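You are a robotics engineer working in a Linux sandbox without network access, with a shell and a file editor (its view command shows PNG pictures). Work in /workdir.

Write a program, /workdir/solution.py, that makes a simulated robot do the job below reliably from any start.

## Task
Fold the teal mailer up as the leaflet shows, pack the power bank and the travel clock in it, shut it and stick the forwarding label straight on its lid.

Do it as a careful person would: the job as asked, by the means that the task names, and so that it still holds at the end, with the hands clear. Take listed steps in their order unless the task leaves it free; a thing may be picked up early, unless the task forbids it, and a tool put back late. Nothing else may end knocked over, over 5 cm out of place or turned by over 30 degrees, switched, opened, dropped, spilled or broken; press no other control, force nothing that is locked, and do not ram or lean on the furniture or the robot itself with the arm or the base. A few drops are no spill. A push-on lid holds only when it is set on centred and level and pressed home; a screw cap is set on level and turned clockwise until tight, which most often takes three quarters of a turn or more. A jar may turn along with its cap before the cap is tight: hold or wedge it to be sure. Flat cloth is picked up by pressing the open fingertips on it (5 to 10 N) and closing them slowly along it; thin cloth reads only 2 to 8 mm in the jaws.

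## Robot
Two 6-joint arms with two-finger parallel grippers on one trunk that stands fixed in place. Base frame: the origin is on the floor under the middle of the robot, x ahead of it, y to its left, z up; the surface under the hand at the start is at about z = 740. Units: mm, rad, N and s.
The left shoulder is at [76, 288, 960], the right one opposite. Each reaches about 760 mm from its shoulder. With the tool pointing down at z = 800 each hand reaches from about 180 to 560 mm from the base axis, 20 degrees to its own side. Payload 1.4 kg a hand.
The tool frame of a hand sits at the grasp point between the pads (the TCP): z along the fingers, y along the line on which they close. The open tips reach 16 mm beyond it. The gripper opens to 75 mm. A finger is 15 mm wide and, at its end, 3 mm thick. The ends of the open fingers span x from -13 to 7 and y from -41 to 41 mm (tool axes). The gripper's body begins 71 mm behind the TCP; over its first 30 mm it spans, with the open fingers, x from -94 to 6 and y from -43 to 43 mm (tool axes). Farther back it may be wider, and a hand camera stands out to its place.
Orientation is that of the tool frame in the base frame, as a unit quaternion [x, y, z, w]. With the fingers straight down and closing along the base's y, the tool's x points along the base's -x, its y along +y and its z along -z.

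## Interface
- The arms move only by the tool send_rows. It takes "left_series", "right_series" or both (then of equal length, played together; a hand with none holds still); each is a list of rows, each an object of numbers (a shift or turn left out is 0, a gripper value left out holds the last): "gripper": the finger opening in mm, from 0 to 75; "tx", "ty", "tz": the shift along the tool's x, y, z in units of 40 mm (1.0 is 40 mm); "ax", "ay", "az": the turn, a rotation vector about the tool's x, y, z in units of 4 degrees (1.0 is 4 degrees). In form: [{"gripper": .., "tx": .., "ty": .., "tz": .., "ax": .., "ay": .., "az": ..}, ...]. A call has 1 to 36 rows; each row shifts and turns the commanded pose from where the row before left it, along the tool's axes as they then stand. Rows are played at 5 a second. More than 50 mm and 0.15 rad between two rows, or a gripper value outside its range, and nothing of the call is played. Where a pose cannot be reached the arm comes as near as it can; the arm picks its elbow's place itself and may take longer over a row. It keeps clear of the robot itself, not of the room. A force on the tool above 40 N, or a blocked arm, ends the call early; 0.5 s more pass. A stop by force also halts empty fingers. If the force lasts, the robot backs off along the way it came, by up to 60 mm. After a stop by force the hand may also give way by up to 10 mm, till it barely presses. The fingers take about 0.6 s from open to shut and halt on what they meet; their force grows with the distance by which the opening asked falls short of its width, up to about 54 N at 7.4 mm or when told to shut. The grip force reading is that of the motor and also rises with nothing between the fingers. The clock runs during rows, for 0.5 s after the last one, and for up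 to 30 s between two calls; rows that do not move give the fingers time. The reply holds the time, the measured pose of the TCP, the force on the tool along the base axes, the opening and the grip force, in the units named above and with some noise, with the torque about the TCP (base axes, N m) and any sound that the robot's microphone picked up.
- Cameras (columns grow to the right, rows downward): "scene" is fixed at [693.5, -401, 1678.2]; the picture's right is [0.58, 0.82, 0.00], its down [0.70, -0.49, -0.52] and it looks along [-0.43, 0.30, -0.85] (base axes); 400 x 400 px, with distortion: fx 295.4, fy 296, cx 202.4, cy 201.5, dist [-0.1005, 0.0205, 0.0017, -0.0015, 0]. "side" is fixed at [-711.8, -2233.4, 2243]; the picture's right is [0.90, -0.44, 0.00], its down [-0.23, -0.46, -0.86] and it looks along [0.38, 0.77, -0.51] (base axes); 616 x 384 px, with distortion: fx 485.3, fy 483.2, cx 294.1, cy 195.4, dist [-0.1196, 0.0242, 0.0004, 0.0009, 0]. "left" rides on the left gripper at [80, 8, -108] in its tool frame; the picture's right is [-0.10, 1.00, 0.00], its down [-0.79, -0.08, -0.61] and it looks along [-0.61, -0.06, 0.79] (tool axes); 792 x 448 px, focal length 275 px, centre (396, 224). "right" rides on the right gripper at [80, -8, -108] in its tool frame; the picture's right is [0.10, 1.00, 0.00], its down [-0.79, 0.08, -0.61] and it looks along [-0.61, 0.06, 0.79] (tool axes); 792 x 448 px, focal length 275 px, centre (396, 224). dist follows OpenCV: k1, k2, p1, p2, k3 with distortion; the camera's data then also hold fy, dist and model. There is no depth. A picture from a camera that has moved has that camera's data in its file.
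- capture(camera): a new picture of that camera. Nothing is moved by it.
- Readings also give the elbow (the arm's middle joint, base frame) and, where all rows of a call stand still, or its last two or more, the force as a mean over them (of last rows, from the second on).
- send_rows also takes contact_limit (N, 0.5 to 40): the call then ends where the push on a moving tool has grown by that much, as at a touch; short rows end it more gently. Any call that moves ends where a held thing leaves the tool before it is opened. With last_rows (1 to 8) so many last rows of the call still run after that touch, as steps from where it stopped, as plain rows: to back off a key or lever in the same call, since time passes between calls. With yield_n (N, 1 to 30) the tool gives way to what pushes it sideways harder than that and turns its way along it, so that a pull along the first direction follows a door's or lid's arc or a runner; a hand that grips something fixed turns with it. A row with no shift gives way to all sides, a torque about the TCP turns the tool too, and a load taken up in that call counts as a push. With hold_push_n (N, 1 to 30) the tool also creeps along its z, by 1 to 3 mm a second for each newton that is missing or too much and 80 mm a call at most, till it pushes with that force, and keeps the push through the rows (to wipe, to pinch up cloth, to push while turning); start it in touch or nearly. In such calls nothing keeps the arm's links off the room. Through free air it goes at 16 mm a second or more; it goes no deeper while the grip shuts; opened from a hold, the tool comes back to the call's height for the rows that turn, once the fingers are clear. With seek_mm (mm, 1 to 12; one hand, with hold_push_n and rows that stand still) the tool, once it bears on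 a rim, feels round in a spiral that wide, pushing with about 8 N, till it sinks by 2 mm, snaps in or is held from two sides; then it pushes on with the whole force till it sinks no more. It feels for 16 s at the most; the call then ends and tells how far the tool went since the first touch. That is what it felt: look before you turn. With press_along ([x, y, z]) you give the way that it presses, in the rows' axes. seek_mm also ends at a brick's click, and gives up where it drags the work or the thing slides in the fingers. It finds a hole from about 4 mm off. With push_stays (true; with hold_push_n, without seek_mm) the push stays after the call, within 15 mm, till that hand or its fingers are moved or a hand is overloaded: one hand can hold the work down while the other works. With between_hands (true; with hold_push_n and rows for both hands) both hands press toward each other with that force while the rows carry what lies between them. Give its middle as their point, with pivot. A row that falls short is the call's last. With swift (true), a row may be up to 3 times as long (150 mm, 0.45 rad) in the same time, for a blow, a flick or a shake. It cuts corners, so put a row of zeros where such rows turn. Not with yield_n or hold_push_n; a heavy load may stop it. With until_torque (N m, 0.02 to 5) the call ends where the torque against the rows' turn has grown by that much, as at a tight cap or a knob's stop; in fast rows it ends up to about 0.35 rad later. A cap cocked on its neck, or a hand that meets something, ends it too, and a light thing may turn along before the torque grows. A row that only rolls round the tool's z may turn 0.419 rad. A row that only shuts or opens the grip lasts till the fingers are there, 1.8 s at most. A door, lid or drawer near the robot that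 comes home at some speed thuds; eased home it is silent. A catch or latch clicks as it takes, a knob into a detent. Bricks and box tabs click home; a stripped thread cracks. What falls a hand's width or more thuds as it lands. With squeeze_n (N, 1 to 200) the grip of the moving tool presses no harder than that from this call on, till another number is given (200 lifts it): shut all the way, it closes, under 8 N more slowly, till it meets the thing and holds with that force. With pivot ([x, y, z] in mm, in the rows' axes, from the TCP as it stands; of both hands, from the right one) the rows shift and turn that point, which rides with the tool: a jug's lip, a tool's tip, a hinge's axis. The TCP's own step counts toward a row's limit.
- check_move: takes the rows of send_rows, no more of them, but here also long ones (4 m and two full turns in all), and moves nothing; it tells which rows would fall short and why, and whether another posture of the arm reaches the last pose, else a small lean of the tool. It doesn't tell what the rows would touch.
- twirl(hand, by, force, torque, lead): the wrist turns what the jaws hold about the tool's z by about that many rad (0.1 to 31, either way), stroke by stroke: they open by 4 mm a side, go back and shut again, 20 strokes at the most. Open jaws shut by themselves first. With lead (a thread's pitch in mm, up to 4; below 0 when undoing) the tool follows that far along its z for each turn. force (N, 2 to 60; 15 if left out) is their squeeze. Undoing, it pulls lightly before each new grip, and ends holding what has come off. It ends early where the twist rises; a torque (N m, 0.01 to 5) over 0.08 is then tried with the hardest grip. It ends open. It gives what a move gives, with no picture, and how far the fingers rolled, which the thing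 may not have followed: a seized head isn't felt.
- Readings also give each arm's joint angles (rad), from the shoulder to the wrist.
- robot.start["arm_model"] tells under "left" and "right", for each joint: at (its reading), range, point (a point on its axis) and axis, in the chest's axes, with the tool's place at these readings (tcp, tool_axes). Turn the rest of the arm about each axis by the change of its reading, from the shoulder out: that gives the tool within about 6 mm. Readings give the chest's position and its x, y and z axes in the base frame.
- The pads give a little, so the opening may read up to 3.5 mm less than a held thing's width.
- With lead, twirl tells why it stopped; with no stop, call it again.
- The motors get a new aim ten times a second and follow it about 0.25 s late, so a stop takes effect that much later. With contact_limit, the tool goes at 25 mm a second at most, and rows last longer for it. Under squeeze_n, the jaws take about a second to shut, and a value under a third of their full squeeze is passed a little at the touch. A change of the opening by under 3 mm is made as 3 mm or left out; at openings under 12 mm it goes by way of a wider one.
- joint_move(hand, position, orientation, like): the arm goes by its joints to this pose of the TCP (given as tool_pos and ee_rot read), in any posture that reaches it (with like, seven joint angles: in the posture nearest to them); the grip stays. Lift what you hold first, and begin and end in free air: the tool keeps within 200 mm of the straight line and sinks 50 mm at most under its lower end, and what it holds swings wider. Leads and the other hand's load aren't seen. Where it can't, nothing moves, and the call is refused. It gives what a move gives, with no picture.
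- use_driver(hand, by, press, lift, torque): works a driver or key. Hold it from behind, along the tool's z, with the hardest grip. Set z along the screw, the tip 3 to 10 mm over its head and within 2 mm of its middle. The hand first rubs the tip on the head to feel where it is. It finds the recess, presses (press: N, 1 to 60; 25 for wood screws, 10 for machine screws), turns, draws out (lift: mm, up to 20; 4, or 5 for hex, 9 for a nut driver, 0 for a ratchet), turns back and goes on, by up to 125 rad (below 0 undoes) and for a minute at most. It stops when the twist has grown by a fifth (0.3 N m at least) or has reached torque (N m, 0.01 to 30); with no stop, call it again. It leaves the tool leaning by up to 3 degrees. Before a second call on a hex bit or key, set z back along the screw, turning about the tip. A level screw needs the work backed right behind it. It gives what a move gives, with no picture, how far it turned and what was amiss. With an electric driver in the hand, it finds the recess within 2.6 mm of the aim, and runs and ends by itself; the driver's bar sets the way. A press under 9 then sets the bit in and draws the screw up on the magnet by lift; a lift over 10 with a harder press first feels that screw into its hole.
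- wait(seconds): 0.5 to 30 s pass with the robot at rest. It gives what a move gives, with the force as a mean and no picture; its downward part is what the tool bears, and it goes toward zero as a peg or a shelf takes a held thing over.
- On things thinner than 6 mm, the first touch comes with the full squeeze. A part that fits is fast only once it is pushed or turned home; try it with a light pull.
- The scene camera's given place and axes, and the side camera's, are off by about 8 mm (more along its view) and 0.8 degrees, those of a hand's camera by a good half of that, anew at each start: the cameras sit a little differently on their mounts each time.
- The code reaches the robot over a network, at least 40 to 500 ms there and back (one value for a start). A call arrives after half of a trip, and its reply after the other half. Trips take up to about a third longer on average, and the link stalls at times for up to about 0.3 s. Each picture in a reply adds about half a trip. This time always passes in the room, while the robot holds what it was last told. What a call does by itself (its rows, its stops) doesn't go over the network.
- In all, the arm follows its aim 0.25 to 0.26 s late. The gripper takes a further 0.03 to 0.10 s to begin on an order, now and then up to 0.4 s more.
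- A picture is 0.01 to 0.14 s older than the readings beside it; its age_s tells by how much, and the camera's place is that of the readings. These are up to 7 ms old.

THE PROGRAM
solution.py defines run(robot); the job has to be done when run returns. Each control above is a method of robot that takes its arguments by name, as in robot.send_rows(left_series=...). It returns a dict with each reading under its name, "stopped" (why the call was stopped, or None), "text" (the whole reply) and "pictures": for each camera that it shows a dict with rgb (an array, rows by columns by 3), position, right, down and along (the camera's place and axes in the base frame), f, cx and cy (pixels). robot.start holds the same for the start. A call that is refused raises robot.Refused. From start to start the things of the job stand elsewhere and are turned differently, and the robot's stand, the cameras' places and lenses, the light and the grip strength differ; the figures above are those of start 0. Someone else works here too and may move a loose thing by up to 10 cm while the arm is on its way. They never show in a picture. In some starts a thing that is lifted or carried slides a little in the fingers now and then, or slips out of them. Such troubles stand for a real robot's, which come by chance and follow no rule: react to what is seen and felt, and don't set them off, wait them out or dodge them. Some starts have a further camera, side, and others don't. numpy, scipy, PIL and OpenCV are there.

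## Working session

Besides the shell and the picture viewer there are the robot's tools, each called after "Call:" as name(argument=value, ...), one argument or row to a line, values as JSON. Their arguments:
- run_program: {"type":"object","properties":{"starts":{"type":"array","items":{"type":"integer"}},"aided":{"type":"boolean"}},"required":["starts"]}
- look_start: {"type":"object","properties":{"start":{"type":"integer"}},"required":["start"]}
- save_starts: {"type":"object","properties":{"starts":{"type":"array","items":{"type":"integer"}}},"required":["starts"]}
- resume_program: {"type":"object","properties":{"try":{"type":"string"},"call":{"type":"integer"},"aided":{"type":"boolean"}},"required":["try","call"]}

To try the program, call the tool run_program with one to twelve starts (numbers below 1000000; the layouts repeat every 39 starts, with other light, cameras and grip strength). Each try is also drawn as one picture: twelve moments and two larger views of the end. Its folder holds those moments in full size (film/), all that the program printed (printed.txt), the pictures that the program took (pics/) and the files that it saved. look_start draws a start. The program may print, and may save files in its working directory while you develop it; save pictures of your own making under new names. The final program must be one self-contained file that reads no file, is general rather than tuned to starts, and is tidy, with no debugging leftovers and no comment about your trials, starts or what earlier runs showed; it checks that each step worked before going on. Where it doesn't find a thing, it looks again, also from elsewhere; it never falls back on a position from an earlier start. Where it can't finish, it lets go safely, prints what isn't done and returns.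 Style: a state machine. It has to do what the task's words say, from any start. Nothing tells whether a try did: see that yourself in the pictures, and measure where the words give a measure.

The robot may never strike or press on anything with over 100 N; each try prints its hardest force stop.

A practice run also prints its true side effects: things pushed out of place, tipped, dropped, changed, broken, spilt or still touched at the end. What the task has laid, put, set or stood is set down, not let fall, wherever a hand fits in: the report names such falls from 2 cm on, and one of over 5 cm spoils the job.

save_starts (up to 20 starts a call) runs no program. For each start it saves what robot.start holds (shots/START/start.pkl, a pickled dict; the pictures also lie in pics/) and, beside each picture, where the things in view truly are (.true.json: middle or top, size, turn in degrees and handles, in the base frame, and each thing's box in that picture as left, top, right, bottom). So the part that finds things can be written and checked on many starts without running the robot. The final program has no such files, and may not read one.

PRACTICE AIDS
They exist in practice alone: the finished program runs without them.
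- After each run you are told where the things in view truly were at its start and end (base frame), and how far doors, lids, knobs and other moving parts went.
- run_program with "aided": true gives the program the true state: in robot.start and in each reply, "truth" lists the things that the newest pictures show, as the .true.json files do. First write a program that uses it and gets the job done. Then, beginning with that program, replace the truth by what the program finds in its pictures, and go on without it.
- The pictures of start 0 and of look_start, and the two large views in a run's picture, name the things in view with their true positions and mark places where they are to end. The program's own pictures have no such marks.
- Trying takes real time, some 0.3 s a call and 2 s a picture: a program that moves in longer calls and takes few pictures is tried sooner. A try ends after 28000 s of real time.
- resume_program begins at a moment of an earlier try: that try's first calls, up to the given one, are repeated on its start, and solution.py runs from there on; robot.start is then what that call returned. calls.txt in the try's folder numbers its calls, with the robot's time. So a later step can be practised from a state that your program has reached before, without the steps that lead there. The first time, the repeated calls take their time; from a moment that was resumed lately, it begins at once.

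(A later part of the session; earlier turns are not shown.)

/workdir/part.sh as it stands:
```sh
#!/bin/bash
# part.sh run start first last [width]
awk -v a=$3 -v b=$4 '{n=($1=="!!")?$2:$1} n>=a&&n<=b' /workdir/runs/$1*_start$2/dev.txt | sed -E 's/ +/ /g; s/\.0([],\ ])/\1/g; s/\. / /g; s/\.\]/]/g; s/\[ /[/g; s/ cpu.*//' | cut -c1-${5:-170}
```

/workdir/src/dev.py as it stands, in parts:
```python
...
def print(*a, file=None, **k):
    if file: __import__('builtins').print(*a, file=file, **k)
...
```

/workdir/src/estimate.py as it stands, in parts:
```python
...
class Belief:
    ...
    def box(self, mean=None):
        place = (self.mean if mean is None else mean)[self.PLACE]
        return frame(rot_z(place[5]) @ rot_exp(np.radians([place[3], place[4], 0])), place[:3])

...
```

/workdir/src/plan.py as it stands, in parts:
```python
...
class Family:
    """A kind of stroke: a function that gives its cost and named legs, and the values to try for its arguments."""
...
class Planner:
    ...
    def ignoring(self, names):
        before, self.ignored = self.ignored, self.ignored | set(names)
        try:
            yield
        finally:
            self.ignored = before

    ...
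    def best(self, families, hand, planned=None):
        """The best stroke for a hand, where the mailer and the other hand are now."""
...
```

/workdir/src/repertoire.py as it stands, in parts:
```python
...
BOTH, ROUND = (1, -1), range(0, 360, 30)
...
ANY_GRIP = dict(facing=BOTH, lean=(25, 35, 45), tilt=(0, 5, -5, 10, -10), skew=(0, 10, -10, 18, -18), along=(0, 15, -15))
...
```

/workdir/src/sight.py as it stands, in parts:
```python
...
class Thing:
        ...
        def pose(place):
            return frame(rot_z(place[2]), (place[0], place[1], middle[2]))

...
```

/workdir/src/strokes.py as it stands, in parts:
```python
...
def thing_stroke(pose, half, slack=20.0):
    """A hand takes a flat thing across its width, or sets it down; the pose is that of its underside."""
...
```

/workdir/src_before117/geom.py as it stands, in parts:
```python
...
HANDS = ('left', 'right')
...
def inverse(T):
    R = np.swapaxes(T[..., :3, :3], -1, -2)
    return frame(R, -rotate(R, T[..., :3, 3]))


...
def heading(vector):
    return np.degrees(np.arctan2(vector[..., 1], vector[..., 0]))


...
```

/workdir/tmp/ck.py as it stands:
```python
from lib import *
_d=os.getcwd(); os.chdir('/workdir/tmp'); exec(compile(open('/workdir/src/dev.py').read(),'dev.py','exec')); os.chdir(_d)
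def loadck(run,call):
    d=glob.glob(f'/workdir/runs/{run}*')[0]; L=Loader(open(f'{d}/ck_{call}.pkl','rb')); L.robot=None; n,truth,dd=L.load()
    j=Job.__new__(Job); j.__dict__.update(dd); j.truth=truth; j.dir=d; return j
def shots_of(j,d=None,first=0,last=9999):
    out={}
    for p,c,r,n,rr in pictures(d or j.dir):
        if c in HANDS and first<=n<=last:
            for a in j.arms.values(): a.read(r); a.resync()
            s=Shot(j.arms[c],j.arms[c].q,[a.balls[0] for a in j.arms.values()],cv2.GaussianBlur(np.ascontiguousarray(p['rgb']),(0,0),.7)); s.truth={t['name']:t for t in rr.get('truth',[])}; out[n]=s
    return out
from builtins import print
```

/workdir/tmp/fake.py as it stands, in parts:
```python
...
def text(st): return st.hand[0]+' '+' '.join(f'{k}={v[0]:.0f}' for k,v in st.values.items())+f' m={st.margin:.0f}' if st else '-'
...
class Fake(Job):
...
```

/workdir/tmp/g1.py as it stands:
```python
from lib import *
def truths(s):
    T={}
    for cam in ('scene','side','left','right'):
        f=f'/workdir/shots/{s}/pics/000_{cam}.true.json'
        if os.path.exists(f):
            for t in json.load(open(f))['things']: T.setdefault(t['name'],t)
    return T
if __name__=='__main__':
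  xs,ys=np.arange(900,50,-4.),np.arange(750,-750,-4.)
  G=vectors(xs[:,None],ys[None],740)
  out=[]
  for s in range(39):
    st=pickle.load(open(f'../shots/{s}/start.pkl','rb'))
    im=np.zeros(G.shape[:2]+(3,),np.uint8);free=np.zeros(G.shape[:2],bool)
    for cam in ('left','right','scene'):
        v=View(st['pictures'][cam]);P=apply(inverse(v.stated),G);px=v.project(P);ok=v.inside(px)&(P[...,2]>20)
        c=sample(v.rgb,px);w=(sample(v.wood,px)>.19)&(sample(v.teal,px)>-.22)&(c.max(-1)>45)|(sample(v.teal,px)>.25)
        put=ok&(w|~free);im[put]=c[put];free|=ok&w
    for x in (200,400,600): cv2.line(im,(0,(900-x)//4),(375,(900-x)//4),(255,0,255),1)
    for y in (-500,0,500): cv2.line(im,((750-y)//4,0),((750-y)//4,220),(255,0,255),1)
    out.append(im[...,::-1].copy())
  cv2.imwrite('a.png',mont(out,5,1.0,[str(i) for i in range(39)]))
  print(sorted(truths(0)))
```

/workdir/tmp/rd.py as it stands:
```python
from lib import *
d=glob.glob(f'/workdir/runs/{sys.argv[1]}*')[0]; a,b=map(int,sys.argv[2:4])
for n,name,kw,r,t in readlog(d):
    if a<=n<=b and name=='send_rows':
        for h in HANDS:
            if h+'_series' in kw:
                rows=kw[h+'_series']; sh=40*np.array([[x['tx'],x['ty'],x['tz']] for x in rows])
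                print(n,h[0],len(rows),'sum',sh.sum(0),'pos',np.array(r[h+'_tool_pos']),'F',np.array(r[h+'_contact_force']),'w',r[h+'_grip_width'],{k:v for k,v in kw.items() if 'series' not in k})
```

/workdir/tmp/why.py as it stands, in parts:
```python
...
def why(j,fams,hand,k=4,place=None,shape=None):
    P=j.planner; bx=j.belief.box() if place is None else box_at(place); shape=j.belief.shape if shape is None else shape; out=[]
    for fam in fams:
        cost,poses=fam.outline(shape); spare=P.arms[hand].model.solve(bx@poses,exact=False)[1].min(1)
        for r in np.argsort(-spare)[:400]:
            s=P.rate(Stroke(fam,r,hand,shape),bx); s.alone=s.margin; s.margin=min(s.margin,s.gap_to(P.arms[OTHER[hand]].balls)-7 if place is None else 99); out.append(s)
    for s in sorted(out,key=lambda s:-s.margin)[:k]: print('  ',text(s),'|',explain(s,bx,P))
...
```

View /workdir/tmp/a.png

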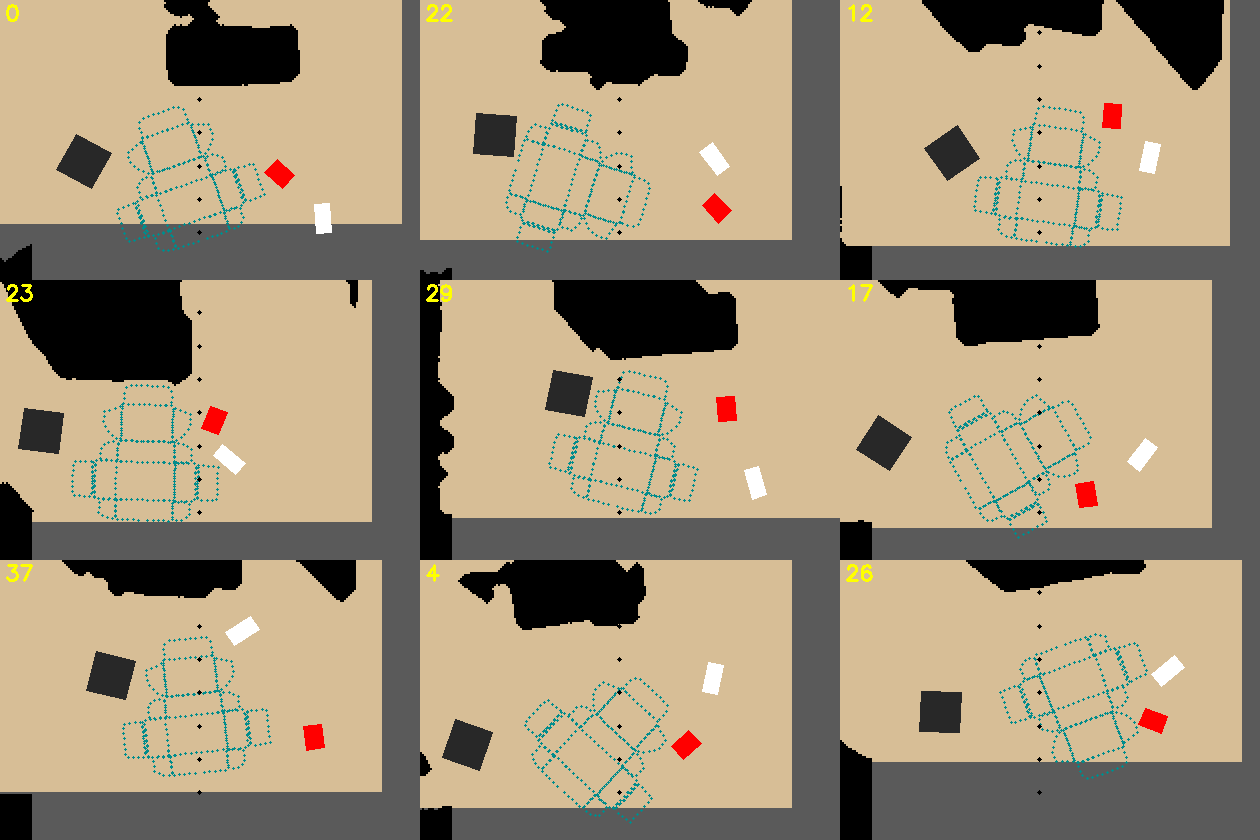

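```bash
cd /workdir/tmp; grep -n "^def thing_stroke" -A22 ../src/strokes.py; grep -n "^def peel_stroke" -B12 -A48 ../src/strokes.py; cat > g2.py <<'E'
from why import *
from fake import Fake
for n,name in ((17,'travel clock'),(37,'power bank')):
    j=Fake(n,False); item=[i for i in j.items if i.name==name][0]; print(n,item.pose[:2,3],heading(item.pose[:3,0]))
    take=thing_stroke(inverse(j.belief.box())@item.pose,item.half)
    with j.planner.ignoring([name]):
        for g in (ANY_GRIP,dict(facing=BOTH,lean=(-25,-10,0,10,25,35,45,55,65),tilt=(0,5,-5,10,-10,15,-15,20,-20),skew=(0,10,-10,18,-18,26,-26),along=(0,15,-15,25,-25))):
            for h in HANDS if n==17 else ['right']: why(j,[Family(take,**g)],h,5); print()
E
python3 g2.py
```

```text
235:def thing_stroke(pose, half, slack=20.0):
236-    """A hand takes a flat thing across its width, or sets it down; the pose is that of its underside."""
237-    def build(shape, facing, lean, tilt, skew, along):
238-        R = rot_z(skew) @ rot_y(tilt) @ across(facing, lean, 0)
239-        opening = np.minimum(2 * half[0] + slack + 0.8 * np.abs(skew), WIDE)
240-        grip = pose @ placed(R, vectors(0, along - 4 * facing * sin(lean), 3.5 + (half[0] + 6) * np.abs(sin(tilt))), fingertip(lean))
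241-
242-        def leg(heights, press=0.0):
243-            return Leg(frame(None, np.reshape(heights, (-1, 1)) * UP) @ grip, opening, shape, fingertip(lean), ('floor',), press)
244-        return 0.05 * np.abs(lean - 25) + 0.6 * np.abs(tilt) + 0.3 * np.abs(skew) + 0.1 * np.abs(along), {
245-            'near': leg([85, 30]), 'in': leg([5, 0], np.array([0, 1]))}
246-    return build
247-
248-
249-def tuck_stroke(end=110.0):
250-    """A hand takes the tuck flap by its faces and folds it forward while the lid leans back."""
251-    def build(shape, side, lean, along, slope, back):
252-        depth, legs = bite_legs('tuck', shape, side, lean, along, slope, aloft=True)
253-
254-        def leg(lids, tucks, opening=0.0, away=0.0, press=0.0):
255-            both = BLANK.changed(shape, lid=lids, tuck=tucks)
256-            poses = BLANK.crease('tuck', both) @ held('tuck', lean, side, along, depth, tucks)
257-            return Leg(backed(poses, away), opening, both, touches=('tuck',), press=press)
325-
326-
327-LABEL = np.array([35.0, 50.0])
328-LABEL_BITE, OVERHANG = 17.0, 24.0
329-LID_TOP, FEEDER_TOP = WALL + CARD / 2, TABLE_Z + 75
330-LABEL_PLACE = frame(rot_z(-90), (17.0, 1.0, LID_TOP))
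331-
332-
333-def label_grip(side, lean, slope, place):
334-    return placed(across(side, lean, slope - 90), place, fingertip(lean))
335-
336-
337:def peel_stroke(edge):
338-    """The fingers bend the label's overhang up between them and peel it off; edge is the feeder's, x pointing off it."""
339-    def build(shape, side, lean, slope, along):
340-        def leg(slopes, out, opening, up=0.0, pull=0.0):
341-            poses = edge @ label_grip(side, lean, slopes, vectors(out * cos(slopes), along, out * sin(slopes) + up))
342-            return Leg(poses, opening, shape, fingertip(lean), press=pull, way=edge[:3, :3] @ vectors(cos(70), 0, sin(70)))
343-        bends, steep = slope * np.array([1, 0.8, 0.55, 0]), np.maximum(slope, [40, 55, 55])
344-        depths, gaps = np.minimum(OVERHANG * cos(bends) - 11, OVERHANG - LABEL_BITE), 2 * OVERHANG * sin(bends)
345-        return 0.15 * np.abs(slope - 25) + 0.12 * np.abs(lean), {
346-            'near': leg(slope, np.array([70, 36]), gaps[..., :1] + 22),
347-            'in': leg(slope, depths[..., :1], gaps[..., :1] + 22),
348-            'shut': leg(slope, depths, gaps),
349-            'peel': leg(steep, OVERHANG - LABEL_BITE, 0.0, pull=np.array([3, 5, 6])),
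350-            'lift': leg(steep[..., -1:], np.array([17, 24, 34, 42]), 0.0, np.array([11, 30, 47, 65]), np.array([5, 4, 2, 0]))}
351-    return build
352-
353-
354-def lay_stroke(shape, side, lean, slope, along):
355-    """A hand lays the label on the lid, its drooping far corner first, and draws its finger out from under it."""
356-    def leg(heights, opening, out=0.0):
357-        slack = np.minimum(heights, 50) ** 2 / 170 * (opening == 0)
358-        place = vectors(LABEL[0] - LABEL_BITE + out - 0.9 * slack, along - 0.44 * np.sign(along) * slack, heights)
359-        return Leg(LABEL_PLACE @ label_grip(side, lean, slope, place), opening, shape, fingertip(lean), BLANK.names)
360-    return 0.3 * (slope - 20), {
361-        'near': leg(np.array([90, 72]), 0.0),
362-        'down': leg(np.array([58, 46, 34, 20, 5.5]), 0.0),
363-        'out': leg(np.array([7, 7, 12, 45]), 10.0, np.array([2, 20, 45, 60]))}
17 [ 254. -141.] -82.0
   l facing=1 lean=35 tilt=-5 skew=18 along=15 m=17 | 17 in room@1 finger1; 19 near spare j5@0; 19 in spare j5@0
   l facing=1 lean=35 tilt=-10 skew=18 along=15 m=17 | 17 in room@1 finger1; 19 near spare j5@0; 19 in spare j5@0
   l facing=1 lean=45 tilt=-5 skew=18 along=0 m=15 | 15 near spare j5@0; 15 in spare j5@0; 17 in room@1 finger1
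   l facing=1 lean=25 tilt=-5 skew=10 along=15 m=15 | 15 near spare j5@0; 15 in spare j5@0; 17 in body
   l facing=1 lean=45 tilt=-10 skew=18 along=0 m=15 | 15 near spare j5@0; 15 in spare j5@0; 17 in room@1 finger1

   r facing=1 lean=25 tilt=-10 skew=-18 along=-15 m=-13 | -13 near spare j5@0; -12 in spare j5@0; -9 near urged
   r facing=1 lean=25 tilt=-10 skew=-18 along=0 m=-14 | -14 near spare j5@0; -14 in spare j5@0; -10 near urged
   r facing=1 lean=25 tilt=-10 skew=-18 along=15 m=-15 | -15 near spare j5@0; -15 in spare j5@0; -11 near urged
   r facing=1 lean=25 tilt=-5 skew=-18 along=-15 m=-16 | -16 near spare j5@0; -16 in spare j5@0; -12 near urged
   r facing=1 lean=25 tilt=-5 skew=-18 along=0 m=-17 | -17 near spare j5@0; -17 in spare j5@0; -13 near urged

   l facing=-1 lean=-25 tilt=-15 skew=18 along=-15 m=17 | 17 in room@1 finger0; 27 in body; 27 in card@1 wingR finger13
   l facing=-1 lean=-25 tilt=-15 skew=18 along=0 m=17 | 17 in room@1 finger0; 25 in card@1 wingR finger13; 37 in body
   l facing=-1 lean=-25 tilt=-20 skew=18 along=-15 m=17 | 17 in room@1 finger0; 23 in body; 25 in card@1 wingR finger13
   l facing=-1 lean=-25 tilt=-20 skew=18 along=0 m=17 | 17 in room@1 finger0; 22 in card@1 wingR finger13; 32 in body
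   l facing=-1 lean=-25 tilt=-20 skew=10 along=-25 m=17 | 17 in room@1 finger0; 20 in body; 23 in card@1 wingR finger13

   r facing=-1 lean=0 tilt=0 skew=26 along=25 m=19 | 19 in room@1 finger1; 20 in body; 40 near body
   r facing=-1 lean=-10 tilt=5 skew=-26 along=15 m=19 | 19 in room@1 finger0; 24 in body; 40 near spare j3@0
   r facing=-1 lean=-10 tilt=5 skew=-26 along=25 m=19 | 19 in room@1 finger0; 32 in body; 39 near spare j3@0
   r facing=-1 lean=-10 tilt=5 skew=-18 along=15 m=19 | 19 in room@1 finger0; 24 in body; 38 near spare j3@0
   r facing=-1 lean=-10 tilt=5 skew=-18 along=25 m=19 | 19 in room@1 finger0; 32 in body; 38 near spare j3@0

37 [ 685. -129.] -148.0
   r facing=-1 lean=45 tilt=10 skew=18 along=-15 m=-7 | -7 near spare j2@0; -3 in spare j2@0; 13 in room@1 finger1
   r facing=-1 lean=45 tilt=10 skew=18 along=0 m=-8 | -8 near spare j2@0; -4 in spare j2@0; 13 in room@1 finger1
   r facing=-1 lean=45 tilt=10 skew=18 along=15 m=-9 | -9 near spare j2@0; -5 in spare j2@0; 13 in room@1 finger1
   r facing=-1 lean=45 tilt=5 skew=18 along=-15 m=-16 | -16 near spare j2@0; -11 in spare j2@0; 14 in room@1 finger1
   r facing=-1 lean=45 tilt=10 skew=10 along=-15 m=-16 | -16 near spare j2@0; -12 in spare j2@0; 13 in room@1 finger1

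   r facing=-1 lean=45 tilt=20 skew=26 along=-25 m=11 | 11 in room@1 finger1; 15 near spare j2@0; 19 in spare j1@0
   r facing=-1 lean=45 tilt=20 skew=26 along=-15 m=11 | 11 in room@1 finger1; 15 near spare j2@0; 19 in spare j1@0
   r facing=-1 lean=45 tilt=20 skew=26 along=0 m=11 | 11 in room@1 finger1; 13 near spare j2@0; 17 in spare j1@0
   r facing=-1 lean=45 tilt=20 skew=26 along=15 m=11 | 11 in room@1 finger1; 12 near spare j2@0; 15 in spare j1@0
   r facing=-1 lean=45 tilt=20 skew=26 along=25 m=10 | 10 near spare j2@0; 11 in room@1 finger1; 14 in spare j1@0
```

```bash
cd /workdir/tmp; cat > g2.py <<'E'
from why import *
from fake import Fake
for n,name in ((37,'power bank'),):
    j=Fake(n,False); item=[i for i in j.items if i.name==name][0]; print(n,item.pose[:2,3],heading(item.pose[:3,0]))
    take=thing_stroke(inverse(j.belief.box())@item.pose,item.half)
    with j.planner.ignoring([name]):
        for sk in (18,26,33):
            why(j,[Family(take,facing=BOTH,lean=(25,35,45,55,65),tilt=(0,5,-5,10,-10),skew=(sk,-sk),along=(0,15,-15,25,-25))],'right',3); print()
# all layouts: best margin and cost for each item
G=dict(facing=BOTH, lean=(-10,10,25, 35, 45,55), tilt=(0, 5, -5, 10, -10), skew=(0, 10, -10, 18, -18,28,-28), along=(0, 15, -15))
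for n in range(39):
    j=Fake(n,False); out=[]
    for item in j.items:
        with j.planner.ignoring([item.name]):
            s=j.planner.best([Family(thing_stroke(inverse(j.belief.box())@item.pose,item.half),**G)],'right')
        if not s or s.cost>3 or s.margin<10: out.append(f'{item.name} {item.pose[:2,3]} {text(s)}')
    if out: print(n,*out)
E
python3 g2.py
```

```text
37 [ 685. -129.] -148.0
   r facing=-1 lean=55 tilt=10 skew=18 along=-25 m=-3 | -3 in card@1 lid palm23; -2 in room@1 palm23; 2 near spare j2@0
   r facing=-1 lean=55 tilt=10 skew=18 along=-15 m=-3 | -3 in card@1 lid palm23; -2 in room@1 palm23; 2 near spare j2@0
   r facing=-1 lean=55 tilt=10 skew=18 along=0 m=-3 | -3 in card@1 lid palm23; -2 in room@1 palm23; 1 near spare j2@0

   r facing=-1 lean=45 tilt=10 skew=26 along=-25 m=0 | 0 near spare j2@0; 5 in spare j2@0; 13 in room@1 finger1
   r facing=-1 lean=45 tilt=10 skew=26 along=-15 m=-0 | -0 near spare j2@0; 4 in spare j2@0; 13 in room@1 finger1
   r facing=-1 lean=45 tilt=10 skew=26 along=0 m=-1 | -1 near spare j2@0; 3 in spare j2@0; 13 in room@1 finger1

   r facing=-1 lean=45 tilt=10 skew=33 along=-25 m=6 | 6 near spare j2@0; 10 in spare j1@0; 13 in room@1 finger1
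   r facing=-1 lean=45 tilt=10 skew=33 along=-15 m=5 | 5 near spare j2@0; 9 in spare j1@0; 13 in room@1 finger1
   r facing=-1 lean=45 tilt=10 skew=33 along=0 m=4 | 4 near spare j2@0; 8 in spare j1@0; 13 in room@1 finger1

0 power bank [ 243. -371.] r facing=-1 lean=-10 tilt=0 skew=0 along=15 m=16
9 power bank [ 702. -319.] r facing=1 lean=45 tilt=-10 skew=28 along=15 m=11
10 power bank [ 610. -389.] r facing=-1 lean=45 tilt=-5 skew=-18 along=0 m=16
20 travel clock [ 681. -166.] r facing=-1 lean=45 tilt=-10 skew=-10 along=-15 m=13
21 travel clock [ 233. -259.] r facing=1 lean=-10 tilt=-10 skew=0 along=0 m=11
28 power bank [ 649. -199.] r facing=-1 lean=45 tilt=0 skew=10 along=0 m=15
34 power bank [ 588. -297.] r facing=-1 lean=45 tilt=0 skew=18 along=0 m=14
37 power bank [ 685. -129.] r facing=-1 lean=45 tilt=10 skew=28 along=0 m=0
```

```bash
cd /workdir; cat tmp/ed.py; sed -n 140,234p src/strokes.py; python3 tmp/rd.py 121_start80 424 433 | cut -c1-150;  python3 tmp/rd.py 121_start58 450 459 | cut -c1-150; python3 tmp/rd.py 121_start85 536 541 | cut -c1-150; ./part.sh 121 85 528 542 200
```

```text
def sub(path, a, b, count=1):
    path='/workdir/src/'+path+'.py'; s = open(path).read(); assert a in s, (path, a); open(path, 'w').write(s.replace(a, b, count))
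def swap(path, start, end, new):
    path='/workdir/src/'+path+'.py'; s = open(path).read(); i=s.index(start); j=s.index(end,i+len(start)) if end else len(s); open(path,'w').write(s[:i]+new+s[j:])
        def leg(angle, back, opening, press=0.0):
            poses = backed(crease @ held(name, lean, side, along, 24, angle), back)
            return Leg(poses, opening, BLANK.changed(shape, **{name: angle}), touches=touches, press=press)
        return 0.05 * np.abs(lean - 10), {
            'near': leg(start, [70, 42], 30.0), 'in': leg(start, [0], 30.0), 'press': leg(upright or start, [0], 0.0, push)}
    return build


def poke_stroke(name, end, rest=78, sink=0.0, radius=37.0):
    """The shut fingertips push a flap to an end angle, and let it come back to rest."""
    point, sense = np.array([0, 0, 12.0]), np.sign(end - rest)

    def build(shape, up, along, lean, twist, first, last):
        crease, start = BLANK.crease(name, shape), shape[BLANK.index[name]]

        def leg(angles, gap, press=0.0, back=0.0):
            slopes, aside = first + (last - first) * np.clip(angles / 130, 0, 1), sense * gap
            R = across(up, lean, slopes - 90) @ rot_z(twist)
            place = vectors(radius * cos(angles) + aside * sin(angles), along, radius * sin(angles) - aside * cos(angles))
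            way = rotate(crease[:3, :3], vectors(-sin(angles), 0, cos(angles))) - sink * np.clip(angles / 45 - 1.5, 0, 1)[:, None] * UP
            poses = backed(crease @ placed(R, place, point), back)
            return Leg(poses, 0.0, BLANK.changed(shape, **{name: angles}), point, (name,) * int(np.min(gap) < 10), press, way)
        over, back = np.linspace(start, end, 9), np.linspace(0.78 * end + 0.22 * rest, rest, 4)
        return 0.05 * np.abs(first + 35) + 0.04 * np.abs(last - 45) + 0.06 * np.abs(lean - 35), {
            'near': leg(np.array([start, start]), np.array([24, 22]), back=[45, 0]),
            'over': leg(over, 6, np.clip((over - start) / 25, 0, 1)),
            'back': leg(back, 6, (back - rest) / 70),
            'leave': leg(np.array([rest, rest]), 9, back=[5, 55])}
    return build


def roll_stroke(end, moment=160.0):
    """One fingertip rolls a side up and over while the other backs its outer wall.

    Then the two shut on it and the hand rocks inward, which drags the inner wall down till its tabs go home.
    """
    panels = side_panels(end)[:3]

    def build(shape, side, lean, along):
        crease, shape = BLANK.crease(panels[0], shape), BLANK.changed(shape, front=88.0, back=88.0)
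        start = [shape[BLANK.index[name]] for name in panels]

        def leg(angles, load=0.0, drag=0.0, gap=3.0, back=0.0):
            outer, top, inner = np.minimum(np.maximum(angles, start), (90, 90, 180)).T
            inner = np.minimum(inner, 254 - outer - top)
            flap = outer + top + inner
            radius = np.interp(flap, [42, 104, 150, 215, 254], [44, 36, 33, 33, 44])
            slopes = np.interp(flap, [50, 100, 150, 205, 242], [35, 58, 58, 70, 90])
            u = WALL * cos(outer) + 7 * cos(outer + top) + radius * cos(flap) + gap * sin(flap)
            z = WALL * sin(outer) + 7 * sin(outer + top) + radius * sin(flap) - gap * cos(flap)
            backing = (3 + gap - u * sin(outer) + z * cos(outer)) / cos(outer - slopes)
            opening = np.where(flap > 140, np.minimum(backing, WIDE), np.clip(z - 25, 4, 50))
            poses = crease @ placed(across(side, lean, slopes - 90), vectors(u, along, z), fingertip(lean, -side * opening / 2))
            lever = np.where(top > 25, radius + 7 * (inner < 20), np.hypot(u, z))
            way = vectors(-sin(flap) * (flap < 180), 0, cos(flap)) + drag * vectors(cos(flap), 0, sin(flap))
            return Leg(backed(poses, back), opening, BLANK.changed(shape, **dict(zip(panels, (outer, top, inner)))),
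                       fingertip(lean), panels, load * moment / lever, rotate(crease[:3, :3], way))

        def rock(angles, opening, press=0.0, lever=0.0, back=0.0):
            middle, astride = vectors(-3.5, 0, 40), placed(across(side, lean, 0), vectors(-3.5, along, 16), fingertip(lean))
            poses = crease @ placed(rot_y(-np.array(angles, float)), middle, middle) @ astride
            rolled = BLANK.changed(shape, **dict.fromkeys(panels, 90.0))
            part = Leg(backed(poses, back), opening, rolled, fingertip(lean, -side * lever), side_panels(end), press)
            part.alone = True
            return part
        rise = [(12, 0, 0), (24, 0, 0), (38, 2, 2), (52, 4, 4), (66, 6, 6), (80, 7, 6), (90, 8, 6), (90, 30, 8)]
        return 0.06 * np.abs(lean - 20), {
            'near': leg([(5, 0, 0)] * 2, gap=3 if sum(start) < LYING else 12, back=[70, 30]),
            'up': leg(rise, load=1) if sum(start) < 140 else leg(rise, gap=12),
            'over': leg([(90, 50, 10), (90, 70, 12), (90, 88, 16), (90, 90, 32)], load=1),
            'down': leg([(90, 90, 48), (90, 90, 62), (90, 90, 74)], load=1, drag=1),
            'wide': rock([10], 28.0), 'level': rock([2], 0.0, 10.0, 30), 'seat': rock([6, 11, 16], 0.0, 15.0, 80),
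            'loose': rock([0], 24.0), 'leave': rock([0, 0], 30.0, back=[0, 75])}
    return build


def nudge_stroke(end, radius=125.0, upright=104.0):
    """The shut fingertips push the back wall upright, from behind a wing."""
    point, s = np.array([0, 0, 12.0]), 1 if end == 'R' else -1

    def build(shape, lean, slope, twist):
        crease, start = BLANK.crease('back', shape), shape[BLANK.index['back']]

        def leg(angles, gap, back=0.0):
            angles = np.asarray(angles, float)
            place = vectors(radius * cos(angles) + gap * sin(angles), -s * 108, radius * sin(angles) - gap * cos(angles))
            poses = crease @ placed(across(-s, lean, slope - 90) @ rot_z(twist), place, point)
            return Leg(backed(poses, back), 0.0, BLANK.changed(shape, back=angles),
                       point, ('wing' + end,))
        return 0.05 * np.abs(slope - 50), {
            'near': leg([start, start], 20, [50, 0]), 'push': leg(np.linspace(start, upright, 4), 6),
            'leave': leg([84, 84], 20, [0, 50])}
    return build


424 r 5 sum [ -2.5  -1.4 -68.3] pos [ 362.5 -113.3  838.3] F [-0.1  1.1 -2.4] w 29.7 {}
425 r 22 sum [ 211.9  -40.2 -211.6] pos [ 218.2 -332.3  962.5] F [ 0.3  1.2 -3.1] w 75.0 {}
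426 l 4 sum [-7.9 -0.5  8.1] pos [417.1  37.4 778. ] F [-3.5  3.7  1.8] w 27.6 {}
427 l 5 sum [0. 0. 0.] pos [421.5  34.7 781.8] F [-2.8  3.6  6.4] w 10.2 {'squeeze_n': 30}
428 l 6 sum [36.4 16.3 10.1] pos [421.7  37.3 774.1] F [ 2.2 -3.8  7.3] w 8.7 {}
429 l 10 sum [28.5 16.9 17.3] pos [423.8  30.4 770.1] F [-2.   4.7 17.2] w 14.7 {}
430 l 7 sum [-78.9 -20.  -48.9] pos [422.8  38.  764.5] F [-0.8 -0.8  3.6] w 23.7 {'squeeze_n': 200}
432 l 3 sum [ 0.  0. -0.] pos [422.1  46.6 768.3] F [-2.3  2.7  3.3] w 53.4 {'squeeze_n': 200}
433 l 8 sum [-11.5   6.7 -71.9] pos [389.9  36.5 815.2] F [ 1.8 -0.5 -2.9] w 53.7 {}
450 r 5 sum [  2.4  -1.3 -67.5] pos [ 359.1 -102.7  836.7] F [-0.8  0.3 -2.2] w 29.5 {}
451 r 22 sum [ 210.9  -64.2 -214.6] pos [ 225.4 -332.4  959.3] F [ 0.   0.2 -1.2] w 75.0 {}
452 l 5 sum [-3.6  2.2  7.9] pos [415.   43.8 781.9] F [-3.8  3.4  2.5] w 28.8 {}
453 l 5 sum [0. 0. 0.] pos [419.8  42.1 785.8] F [-1.2  3.   6.1] w 10.0 {'squeeze_n': 30}
454 l 5 sum [35.6 16.2  9.3] pos [417.7  46.2 778.2] F [ 1.7 -4.3  7.9] w 8.8 {}
455 l 10 sum [27.6 16.2 17.1] pos [416.3  45.1 772.5] F [-2.3  3.2 18.5] w 16.5 {}
456 l 7 sum [-75.8 -19.3 -47.8] pos [411.9  54.1 776.7] F [ 3.4 -3.7 -2.9] w 23.5 {'squeeze_n': 200}
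457 l 6 sum [  6.5  -1.5 -75.6] pos [377.   53.2 845.5] F [ 4.3 -2.8 -1. ] w 29.5 {}
459 l 26 sum [  3.  -69.5 -17.8] pos [371.2  45.6 852.9] F [-1.1 -0.9  1.2] w 29.5 {}
536 r 3 sum [ 3.7 -4.  -1.9] pos [ 488.5 -423.8  787.9] F [ 0.2  0.4 -3.7] w 66.2 {}
537 r 3 sum [-1.1 -0.3 -0.8] pos [ 488.9 -423.9  788.7] F [ 1.2  1.3 -3. ] w 66.2 {}
539 r 1 sum [13.2  3.5  0.1] pos [ 483.1 -420.7  785. ] F [ 3.3 -2.1 -2.3] w 66.2 {}
540 r 7 sum [38.8 -0.  35.7] pos [ 479.  -420.2  755.1] F [-1.3  0.2  2.4] w 66.2 {}
 !! 528 heard: click, click
530 == ROLL_SIDES
531 look r 388 0.80 [427.6 28.9 -87.6] d[12 -7 -2] f=91 b=89
531 == ROLL_SIDES
531 == PACK
531 stroke r facing=-1 lean=35 tilt=10 skew=0 along=0 m=11
531 grasp r facing=1 tilt=0 skew=0 along=0 lean=35 m=18
533 spot power bank [489.7 -433.9] 65 [492, -425, 748] -113.0
538 spot power bank [485.7 -432.3] 65 [492, -425, 748] -113.0
 !! 540 stopped in row 7 (right hand): the force on the tool passed its limit at 40 N (the readings are from after the stop); the commanded pose is now the me
540 XX a move ended early: stopped in row 7 (right hand): the force on the tool passed its limit at 40 N (the readings are from after the stop); the commanded pose is now the measured one pack:2690 pi
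541 spy at trouble [416, 36, 741] -86 0 
541 == RECOVER
```

```bash
cd /workdir; sed -n 258,324p src/strokes.py; for s in 80 58 54; do grep -A32 "== SHUT" runs/121_start$s/dev.txt | grep -E "spy|stroke|look|XX" | head -24 | cut -c1-170; echo; done
```

```text
        t = np.linspace(0.25, 1, 4)
        legs.update(over=leg(-back * t, slope + (end - slope) * t, press=5),
                    back=leg(-back * (1 - t), end * (1 - 0.45 * t), press=4 * (1 - t)),
                    leave=leg(0 * back, np.full(2, 0.55 * end), 36.0, [15, 50]))
        return 0.05 * np.abs(lean) + 0.2 * back, legs
    return build


def curl_stroke(name, radius=36.0, push=4.0, rest=90):
    """One fingertip rolls a flap over; the other gets behind the panel that bears it, and the two shut on both."""
    touches = (name, 'lid', 'tuck')

    def build(shape, side, lean, along, first, last):
        crease, start = BLANK.crease(name, shape), shape[BLANK.index[name]]

        def leg(angles, gap, press=0.0, back=0.0):
            angles = np.asarray(angles, float)
            slopes = first + (last - first) * np.clip(angles / 130, 0, 1)
            reach, give = np.interp(angles, [20, 80], [radius + 4, radius]), np.interp(angles, [0, 25, 80, 115], [0, 10, 10, 0])
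            u, z = reach * cos(angles) + gap * sin(angles), reach * sin(angles) - gap * cos(angles) + give * (gap < 10)
            opening = np.interp(angles, [95, 140, 180], [radius + 22, radius * sin(140) + 6, 0]) + 4 * (angles > 165)
            poses = crease @ placed(across(side, lean, slopes - 90), vectors(u, along, z), fingertip(lean, -side * opening / 2))
            way = rotate(crease[:3, :3], vectors(-sin(angles), 0, cos(angles) * (angles < 90)))
            return Leg(backed(poses, back), opening, BLANK.changed(shape, **{name: angles}),
                       fingertip(lean), touches, press, way)
        over, back = np.linspace(start, 145, 8), np.linspace(150, rest, 4)
        return 0.05 * np.abs(first + 20) + 0.2 * np.abs(last) + 0.04 * np.abs(np.abs(lean) - 30), {
            'near': leg([start, start], np.array([20, 14]), back=[45, 0]),
            'over': leg(over, 3, push * np.clip((over - start) / 25, 0, 1)),
            'shut': leg([160, 172], 2),
            'back': leg(back, 3, push * (back - rest) / 70),
            'leave': leg([rest, rest], 14, back=[5, 55])}
    return build


def close_stroke(bend=112.0, radius=37.0, behind=50.0):
    """One finger bends the tuck in and the other lowers the lid, till the tuck is behind the front wall; then it presses."""
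    chord = radius * cos(bend) + CARD / 2 * sin(bend) + behind, radius * sin(bend) + CARD / 2 * (1 - cos(bend))
    span, pitch = np.hypot(*chord), np.degrees(np.arctan2(*chord))

    def build(shape, side, lean, along):
        def leg(lids, tucks, pitches, opening, place, finger, inward=0.0, down=0.0, back=0.0):
            lids, tucks = np.broadcast_arrays(np.asarray(lids, float), np.asarray(tucks, float))
            both, opening = BLANK.changed(shape, lid=lids, tuck=tucks), np.asarray(opening, float)
            R, crease = across(side, lean, -90 - np.asarray(pitches)), BLANK.crease('tuck', both)
            poses = crease @ placed(R, vectors(place[0], along, place[1]), fingertip(lean, finger * side * opening / 2))
            way = rotate(crease[..., :3, :3], vectors(-np.asarray(inward), 0, down))
            return Leg(backed(poses, back), opening, both, fingertip(lean), ('lid', 'tuck'), 1.0, way)

        def on_tuck(lids, tucks, gap=CARD / 2, **rest):
            tucks = np.asarray(tucks, float)
            place = radius * cos(tucks) + gap * sin(tucks), radius * sin(tucks) - gap * cos(tucks)
            opening = span + 0.45 * (bend - np.maximum(tucks, 92))
            return leg(lids, tucks, np.interp(tucks, [45, 100], [0, pitch]), opening, place, -1, **rest)

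        def on_lid(lids, pitches, opening, **rest):
            return leg(lids, 90.0, pitches, opening, (-behind, -CARD / 2), 1, **rest)
        lid, tuck = shape[BLANK.index['lid']], shape[BLANK.index['tuck']]
        return 0.05 * np.abs(lean) + 0.05 * np.abs(along), {
            'near': on_tuck(lid, [tuck, tuck], np.array([14, 10]), back=[50, 0]),
            'over': on_tuck(lid + np.linspace(0, 12, 5), np.linspace(tuck, 96, 5), inward=[0, 1.5, 3.5, 5, 5], down=[0, 0.5, 0.5, 0, -0.5]),
            'shut': on_tuck(lid + 14, [(96 + bend) / 2, bend], inward=4.5),
            'swing': on_tuck(np.linspace(lid + 14, 50, 4)[1:], np.full(3, bend), inward=[4, 3.5, 3], down=1.2),
            'lower': on_tuck([56, 63, 69], np.full(3, bend), inward=3, down=1.2),
            'press': on_lid([71, 74, 82, 92, 92], [58, 72, 80, 80, 80], [span, span + 6, 72, 72, 72], inward=[1.5, 0, 0, 0, 0], down=[3, 3.5, 4, 5, 8]),
            'leave': on_lid([90, 90], 80, 72, back=[12, 70])}
    return build
673   look r 87 0.61 NO
673   look r 86 0.68 [ 399.    38.8 -129.4] d[-1.  9.  1.] f=92 b=89 tuck=55? wR=93 wL=90?
679   spy in [-20.9 -55.6  37.2] w 30.3 F [ 7.  -0.1  0.5] [400.0, 30.0, 741.0] -130.0 0 b=90 f=90 
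690  stroke r side=-1 lean=30 along=0 m=19
692   look r 169 0.95 [ 422.6  -32.4 -130.5] d[4. 9. 1.] f=88 b=90 tuck=53 wR=93? wL=90?
705   spy over o[-7.8 -4.8 12.8] [ -3.1  31.7 148.8] w 58.8 F [ 2.2 -1.3  0. ] [419.0, -41.0, 741.0] -132.0 0 b=90 lid=9 tuck=93 wL=90 wR=90 
712   spy shut o[-6.6  3.4  7.5] [ -6.3  31.3 135.1] w 52.2 F [ 1.3 -1.8  1.1] [419.0, -41.0, 741.0] -132.0 0 b=91 tuck=119 wL=90 wR=90 
716   spy swing o[-5.2 -7.2 11.9] [ -4.2  15.8 128.5] w 52.2 F [-4.9  4.4  2.8] [419.0, -41.0, 741.0] -132.0 0 b=91 f=89 lid=15 tuck=119 wL=90 wR=90 
720   spy swing o[ -4.8 -15.6   5.2] [ -3.7   0.4 120.3] w 52.2 F [-1.8  2.8  2.1] [418.0, -39.0, 741.0] -132.0 0 b=91 f=89 lid=25 tuck=119 wL=90 wR=90 
724   spy swing o[ -4.4 -14.5  -1.9] [ -3.7 -15.2 104.1] w 52.5 F [0.1 0.8 6.4] [418.0, -39.0, 741.0] -132.0 0 b=91 f=89 lid=43 tuck=117 wL=90 wR=90 
726   spy lower o[ -4.1 -13.   -2.9] [ -3.9 -19.   96.7] w 52.5 F [ 1.  -0.9  7. ] [418.0, -39.0, 741.0] -132.0 0 b=91 f=89 lid=50 tuck=117 wL=90 wR=90 
728   spy lower o[ -4.  -12.2  -3.6] [ -3.6 -21.7  87.1] w 52.5 F [ 0.5 -0.1  6.5] [418.0, -39.0, 741.0] -132.0 0 b=91 f=89 lid=58 tuck=116 wL=90 wR=90 
730   spy lower o[ -3.8 -11.   -3.7] [ -3.7 -24.   78. ] w 52.5 F [ 1.  -0.4  6.6] [418.0, -39.0, 741.0] -132.0 0 b=91 f=89 lid=65 tuck=115 wL=90 wR=90 
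734   spy press o[-3.3  2.9  3.7] [ -3.8 -31.5  77.1] w 52.5 F [ 1.8 -1.1  0. ] [418.0, -39.0, 741.0] -132.0 0 b=91 f=90 lid=71 tuck=107 wL=90 wR=90 
736   spy press o[-4.6  2.3  4.1] [ -1.9 -27.9  81.9] w 58.5 F [ 4.3 -0.8  1.8] [418.0, -39.0, 741.0] -132.0 0 b=91 f=89 lid=71 tuck=103 wL=90 wR=90 
740   spy press o[-10.3  -1.4  10.6] [  0.2 -40.2  71.8] w 71.7 F [ 2.4  0.9 -2.3] [417.0, -39.0, 741.0] -132.0 0 b=91 f=89 lid=81 tuck=97 wL=90 wR=90 
743   spy press o[-14.    0.7   9.9] [ -2.9 -39.3  59. ] w 71.4 F [ 3.4 -0.4 -1. ] [417.0, -39.0, 741.0] -132.0 0 f=89 lid=91 tuck=88 wL=90 wR=90 
745   spy press o[-15.    1.3  10.5] [ -2.3 -38.8  56.7] w 71.4 F [ 3.8 -0.3  5.7] [417.0, -39.0, 741.0] -132.0 0 f=89 lid=91 tuck=88 wL=90 wR=90 
747   look r 164 0.84 [ 423.2  -25.2 -131.3] d[ 6. 14.  1.] f=89 b=90 lid=87(91) tuck=90? wR=93? wL=90?
767  stroke l slope=35 side=-1 lean=0 along=42 m=14
772   look r 166 0.92 [ 420.7  -26.6 -131.4] d[ 4. 12.  1.] f=90 b=90 lid=88(91) tuck=90? wR=93? wL=90?
777  stroke r x=17 y=13 facing=270 lean=15 m=24
779   look r 135 0.86 [ 419.8  -27.2 -131. ] d[ 3. 12.  1.] f=90 b=90 lid=92 tuck=90? wR=92? wL=90?
789  stroke r x=17 y=-23 facing=0 lean=15 m=17

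657  stroke r side=-1 lean=30 along=-25 m=20
659   look r 192 0.91 [ 429.3    2.3 -128.9] d[-2.  6.  0.] f=89 b=89 lid=-4 tuck=52 wR=91 wL=89
673   spy over o[-4.  -5.3 15.4] [ 21.8  34.2 148.8] w 60.8 F [ 3.6 -3.2  2.4] [431.0, -4.0, 741.0] -129.0 0 b=91 f=90 lid=8 tuck=94 wL=90 wR=91 
679   spy shut o[-3.7  3.1  5.3] [ 21.3  30.6 141.7] w 52.2 F [-2.5  0.7  2.3] [431.0, -4.0, 741.0] -129.0 0 b=91 f=90 lid=9 tuck=107 wL=90 wR=91 
681   spy swing o[-5.1  3.6  4.2] [ 23.3  12.7 132.2] w 52.2 F [-3.9  2.4  4.8] [431.0, -4.0, 741.0] -129.0 0 b=91 f=90 lid=22 tuck=108 wL=90 wR=91 
683   spy swing o[-6.5  4.   4.1] [ 23.2  -1.8 118.9] w 52.2 F [-4.1  1.3  2.8] [431.0, -4.0, 741.0] -129.0 0 b=91 f=90 lid=35 tuck=110 wL=90 wR=91 
685   spy swing o[-6.3  2.7  4.6] [ 21.3 -10.9 102.9] w 52.2 F [-3.7  0.2  2.3] [435.0, -4.0, 741.0] -129.0 0 b=91 f=90 lid=48 tuck=111 wL=90 wR=91 
687   spy lower o[-5.8  1.5  4.2] [ 20.8 -14.9  96.6] w 52.2 F [-2.9 -1.   4.7] [437.0, -5.0, 741.0] -129.0 0 b=91 f=90 lid=54 tuck=109 wL=90 wR=91 
689   spy lower o[-4.8  0.3  4.5] [ 20.4 -18.3  86.4] w 52.2 F [ 0.2 -1.   4.2] [437.0, -5.0, 741.0] -129.0 0 b=91 f=90 lid=61 tuck=109 wL=90 wR=91 
693   spy lower o[-1.7 -8.3  1.1] [ 20.5 -17.8  80.1] w 52.5 F [-4.3  0.4 -0.2] [441.0, -8.0, 741.0] -129.0 0 b=91 f=90 lid=66 tuck=105 wL=90 wR=91 
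697   spy press o[ -0.5 -11.9   0.8] [ 24.2 -26.5  77.9] w 52.2 F [-5.4  2.2  1.1] [437.0, -7.0, 741.0] -130.0 0 b=91 f=90 lid=72 tuck=103 wL=90 wR=91 
701   spy press o[-11.2   7.5  14.7] [ 25.7 -34.5  75.9] w 58.2 F [ 5.3 -2.1  0.1] [434.0, -6.0, 741.0] -131.0 0 b=91 f=90 lid=80 tuck=98 wL=90 wR=91 
705   spy press o[-11.6   0.5  18.5] [ 19.8 -35.8  71.8] w 72.2 F [-0.7  0.9 -1.5] [434.0, -5.0, 741.0] -131.0 0 b=91 f=90 lid=84 tuck=95 wL=90 wR=91 
709   spy press o[-12.5   1.2   9.8] [ 20.9 -37.9  62.3] w 72.2 F [ 3.2  0.8 -0.1] [434.0, -5.0, 741.0] -131.0 0 b=91 f=89 lid=87 tuck=92 wL=90 wR=91 
712   spy press o[-13.3   3.5  14.7] [ 21.9 -39.1  55.8] w 72.0 F [-0.2 -1.8  2.6] [434.0, -5.0, 741.0] -131.0 0 b=91 f=89 lid=92 tuck=88 wL=90 wR=91 
714   look r 206 0.78 [ 432.3   -0.6 -130.4] d[-2.  4.  1.] f=89 b=89 lid=87(92) tuck=90? wR=91 wL=88?
735  stroke l slope=30 side=1 lean=0 along=42 m=18
742   look r 199 0.92 [ 432.5    0.4 -130.9] d[-1.  5.  0.] f=90 b=89 lid=86(92) tuck=90? wR=91 wL=88?
747  stroke r x=17 y=13 facing=300 lean=30 m=16
749   look r 213 0.80 [ 432.9    0.3 -130.5] d[-1.  5.  0.] f=89 b=89 lid=90 tuck=90? wR=91? wL=88?
756  stroke r x=17 y=-23 facing=0 lean=15 m=15
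758   look r 196 0.84 [ 431.7    0.6 -130.1] d[-2.  6.  1.] f=89 b=89 lid=90 tuck=90? wR=91? wL=88?
765  stroke r x=-23 y=-23 facing=210 lean=30 m=29
767   look r 297 0.85 [ 435.1   -2.8 -130.2] d[1. 2. 1.] f=89 b=89 lid=92 tuck=90? wR=91? wL=88?

944  stroke r side=-1 lean=30 along=0 m=25
946   look r 150 0.91 [ 421.3  -25.8 -127.9] d[-12.   3.   1.] f=87 b=90 tuck=54 wR=90? wL=93?
960   spy over o[-4.5 -4.9 14.2] [ -2.7  25.1 146.1] w 58.6 F [ 0.6 -1.9  3.6] [433.0, -29.0, 741.0] -129.0 0 b=90 f=90 lid=11 tuck=97 wL=95 wR=90 
965   spy shut o[-4.7 -0.7  5.2] [ -3.7  18.9 136.4] w 51.3 F [ 3.8 -1.5  5.9] [432.0, -28.0, 741.0] -129.0 0 b=91 f=90 lid=14 tuck=111 wL=95 wR=90 
967   spy swing o[-4.8  0.6  7. ] [ -3.4   6.  125.1] w 51.3 F [-5.3  2.9  2.9] [432.0, -28.0, 741.0] -129.0 0 b=91 f=90 lid=26 tuck=114 wL=95 wR=90 
969   spy swing o[-5.4  0.9  7.2] [ -2.7  -4.8 115.9] w 51.0 F [-4.3  1.2  2.6] [432.0, -28.0, 741.0] -129.0 0 b=91 f=90 lid=36 tuck=114 wL=95 wR=90 
971   spy swing o[-5.8  1.1  6.8] [ -3.  -14.1 103.2] w 51.3 F [-5.4 -0.   3. ] [432.0, -28.0, 741.0] -129.0 0 b=91 f=90 lid=48 tuck=113 wL=95 wR=90 
973   spy lower o[-6.4  1.8  6.4] [ -2.8 -18.5  95.6] w 51.3 F [-4.2 -0.6  1.6] [432.0, -28.0, 741.0] -129.0 0 b=91 f=90 lid=54 tuck=113 wL=95 wR=90 
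975   spy lower o[-5.5 -0.3  6.1] [ -4.6 -18.4  86.1] w 51.3 F [ 1.2 -1.4  4.6] [437.0, -30.0, 741.0] -129.0 0 b=91 f=90 lid=61 tuck=112 wL=95 wR=90 
979   spy lower o[-1.9 -5.8  0.6] [ -5.2 -21.1  79.2] w 51.3 F [-3.  -1.5  3.6] [439.0, -31.0, 741.0] -130.0 0 b=91 f=90 lid=67 tuck=107 wL=95 wR=90 
981   spy press o[-0.5 -5.9  1.8] [ -5.3 -24.8  78.6] w 51.0 F [-0.7 -0.2 -0.4] [439.0, -31.0, 741.0] -130.0 0 b=91 f=90 lid=71 tuck=103 wL=95 wR=90 
983   spy press o[-0.  -4.4  3.4] [ -4. -31.  80.] w 58.3 F [0.6 0.2 1.4] [437.0, -30.0, 741.0] -130.0 0 f=90 lid=75 tuck=101 wL=95 wR=90 
987   spy press o[-12.4   4.2  12.9] [  5.7 -44.8  68.4] w 72.1 F [ 2.9 -0.6 -1.4] [435.0, -30.0, 741.0] -130.0 0 f=89 lid=86 tuck=93 wL=95 wR=90 
990   spy press o[-16.3   5.4  13.7] [ -0.9 -38.5  56.5] w 72.1 F [ 0.2 -0.7  1.6] [441.0, -27.0, 741.0] -130.0 0 f=89 lid=92 tuck=88 wL=95 wR=90 
992   spy press o[-16.5   5.4  13.6] [ -2.6 -38.6  56.5] w 72.1 F [ 3.  -0.8  1.9] [441.0, -27.0, 741.0] -130.0 0 f=89 lid=92 tuck=88 wL=95 wR=90 
994   look r 196 0.74 [ 434.4  -18.8 -130.1] d[-7.  8. -0.] f=87 b=90 lid=87(92) tuck=90? wR=90? wL=91?(95)
1011  stroke l slope=35 side=-1 lean=-30 along=42 m=10
1018   look r 189 0.88 [ 431.   -21.9 -130. ] d[-10.   5.  -0.] f=88 b=90 lid=89 tuck=90? wR=91? wL=91?(95)
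1020   look r 199 0.86 [ 429.   -22.2 -130. ] d[-12.   5.   0.] f=88 b=90 lid=89 tuck=90? wR=91? wL=91?(95)
1022  stroke r x=17 y=13 facing=270 lean=15 m=17
1024   look r 139 0.83 [ 431.2  -21.8 -129.7] d[-10.   5.   0.] f=88 b=90 lid=91 tuck=90? wR=91? wL=91?(95)
1033  stroke r x=17 y=-23 facing=0 lean=15 m=15
1035   look r 139 0.98 [ 427.6  -22.9 -129.8] d[-13.   3.   0.] f=88 b=90 lid=92 tuck=90? wR=91? wL=91?(95)
1040  stroke r x=-23 y=-23 facing=210 lean=15 m=15
```

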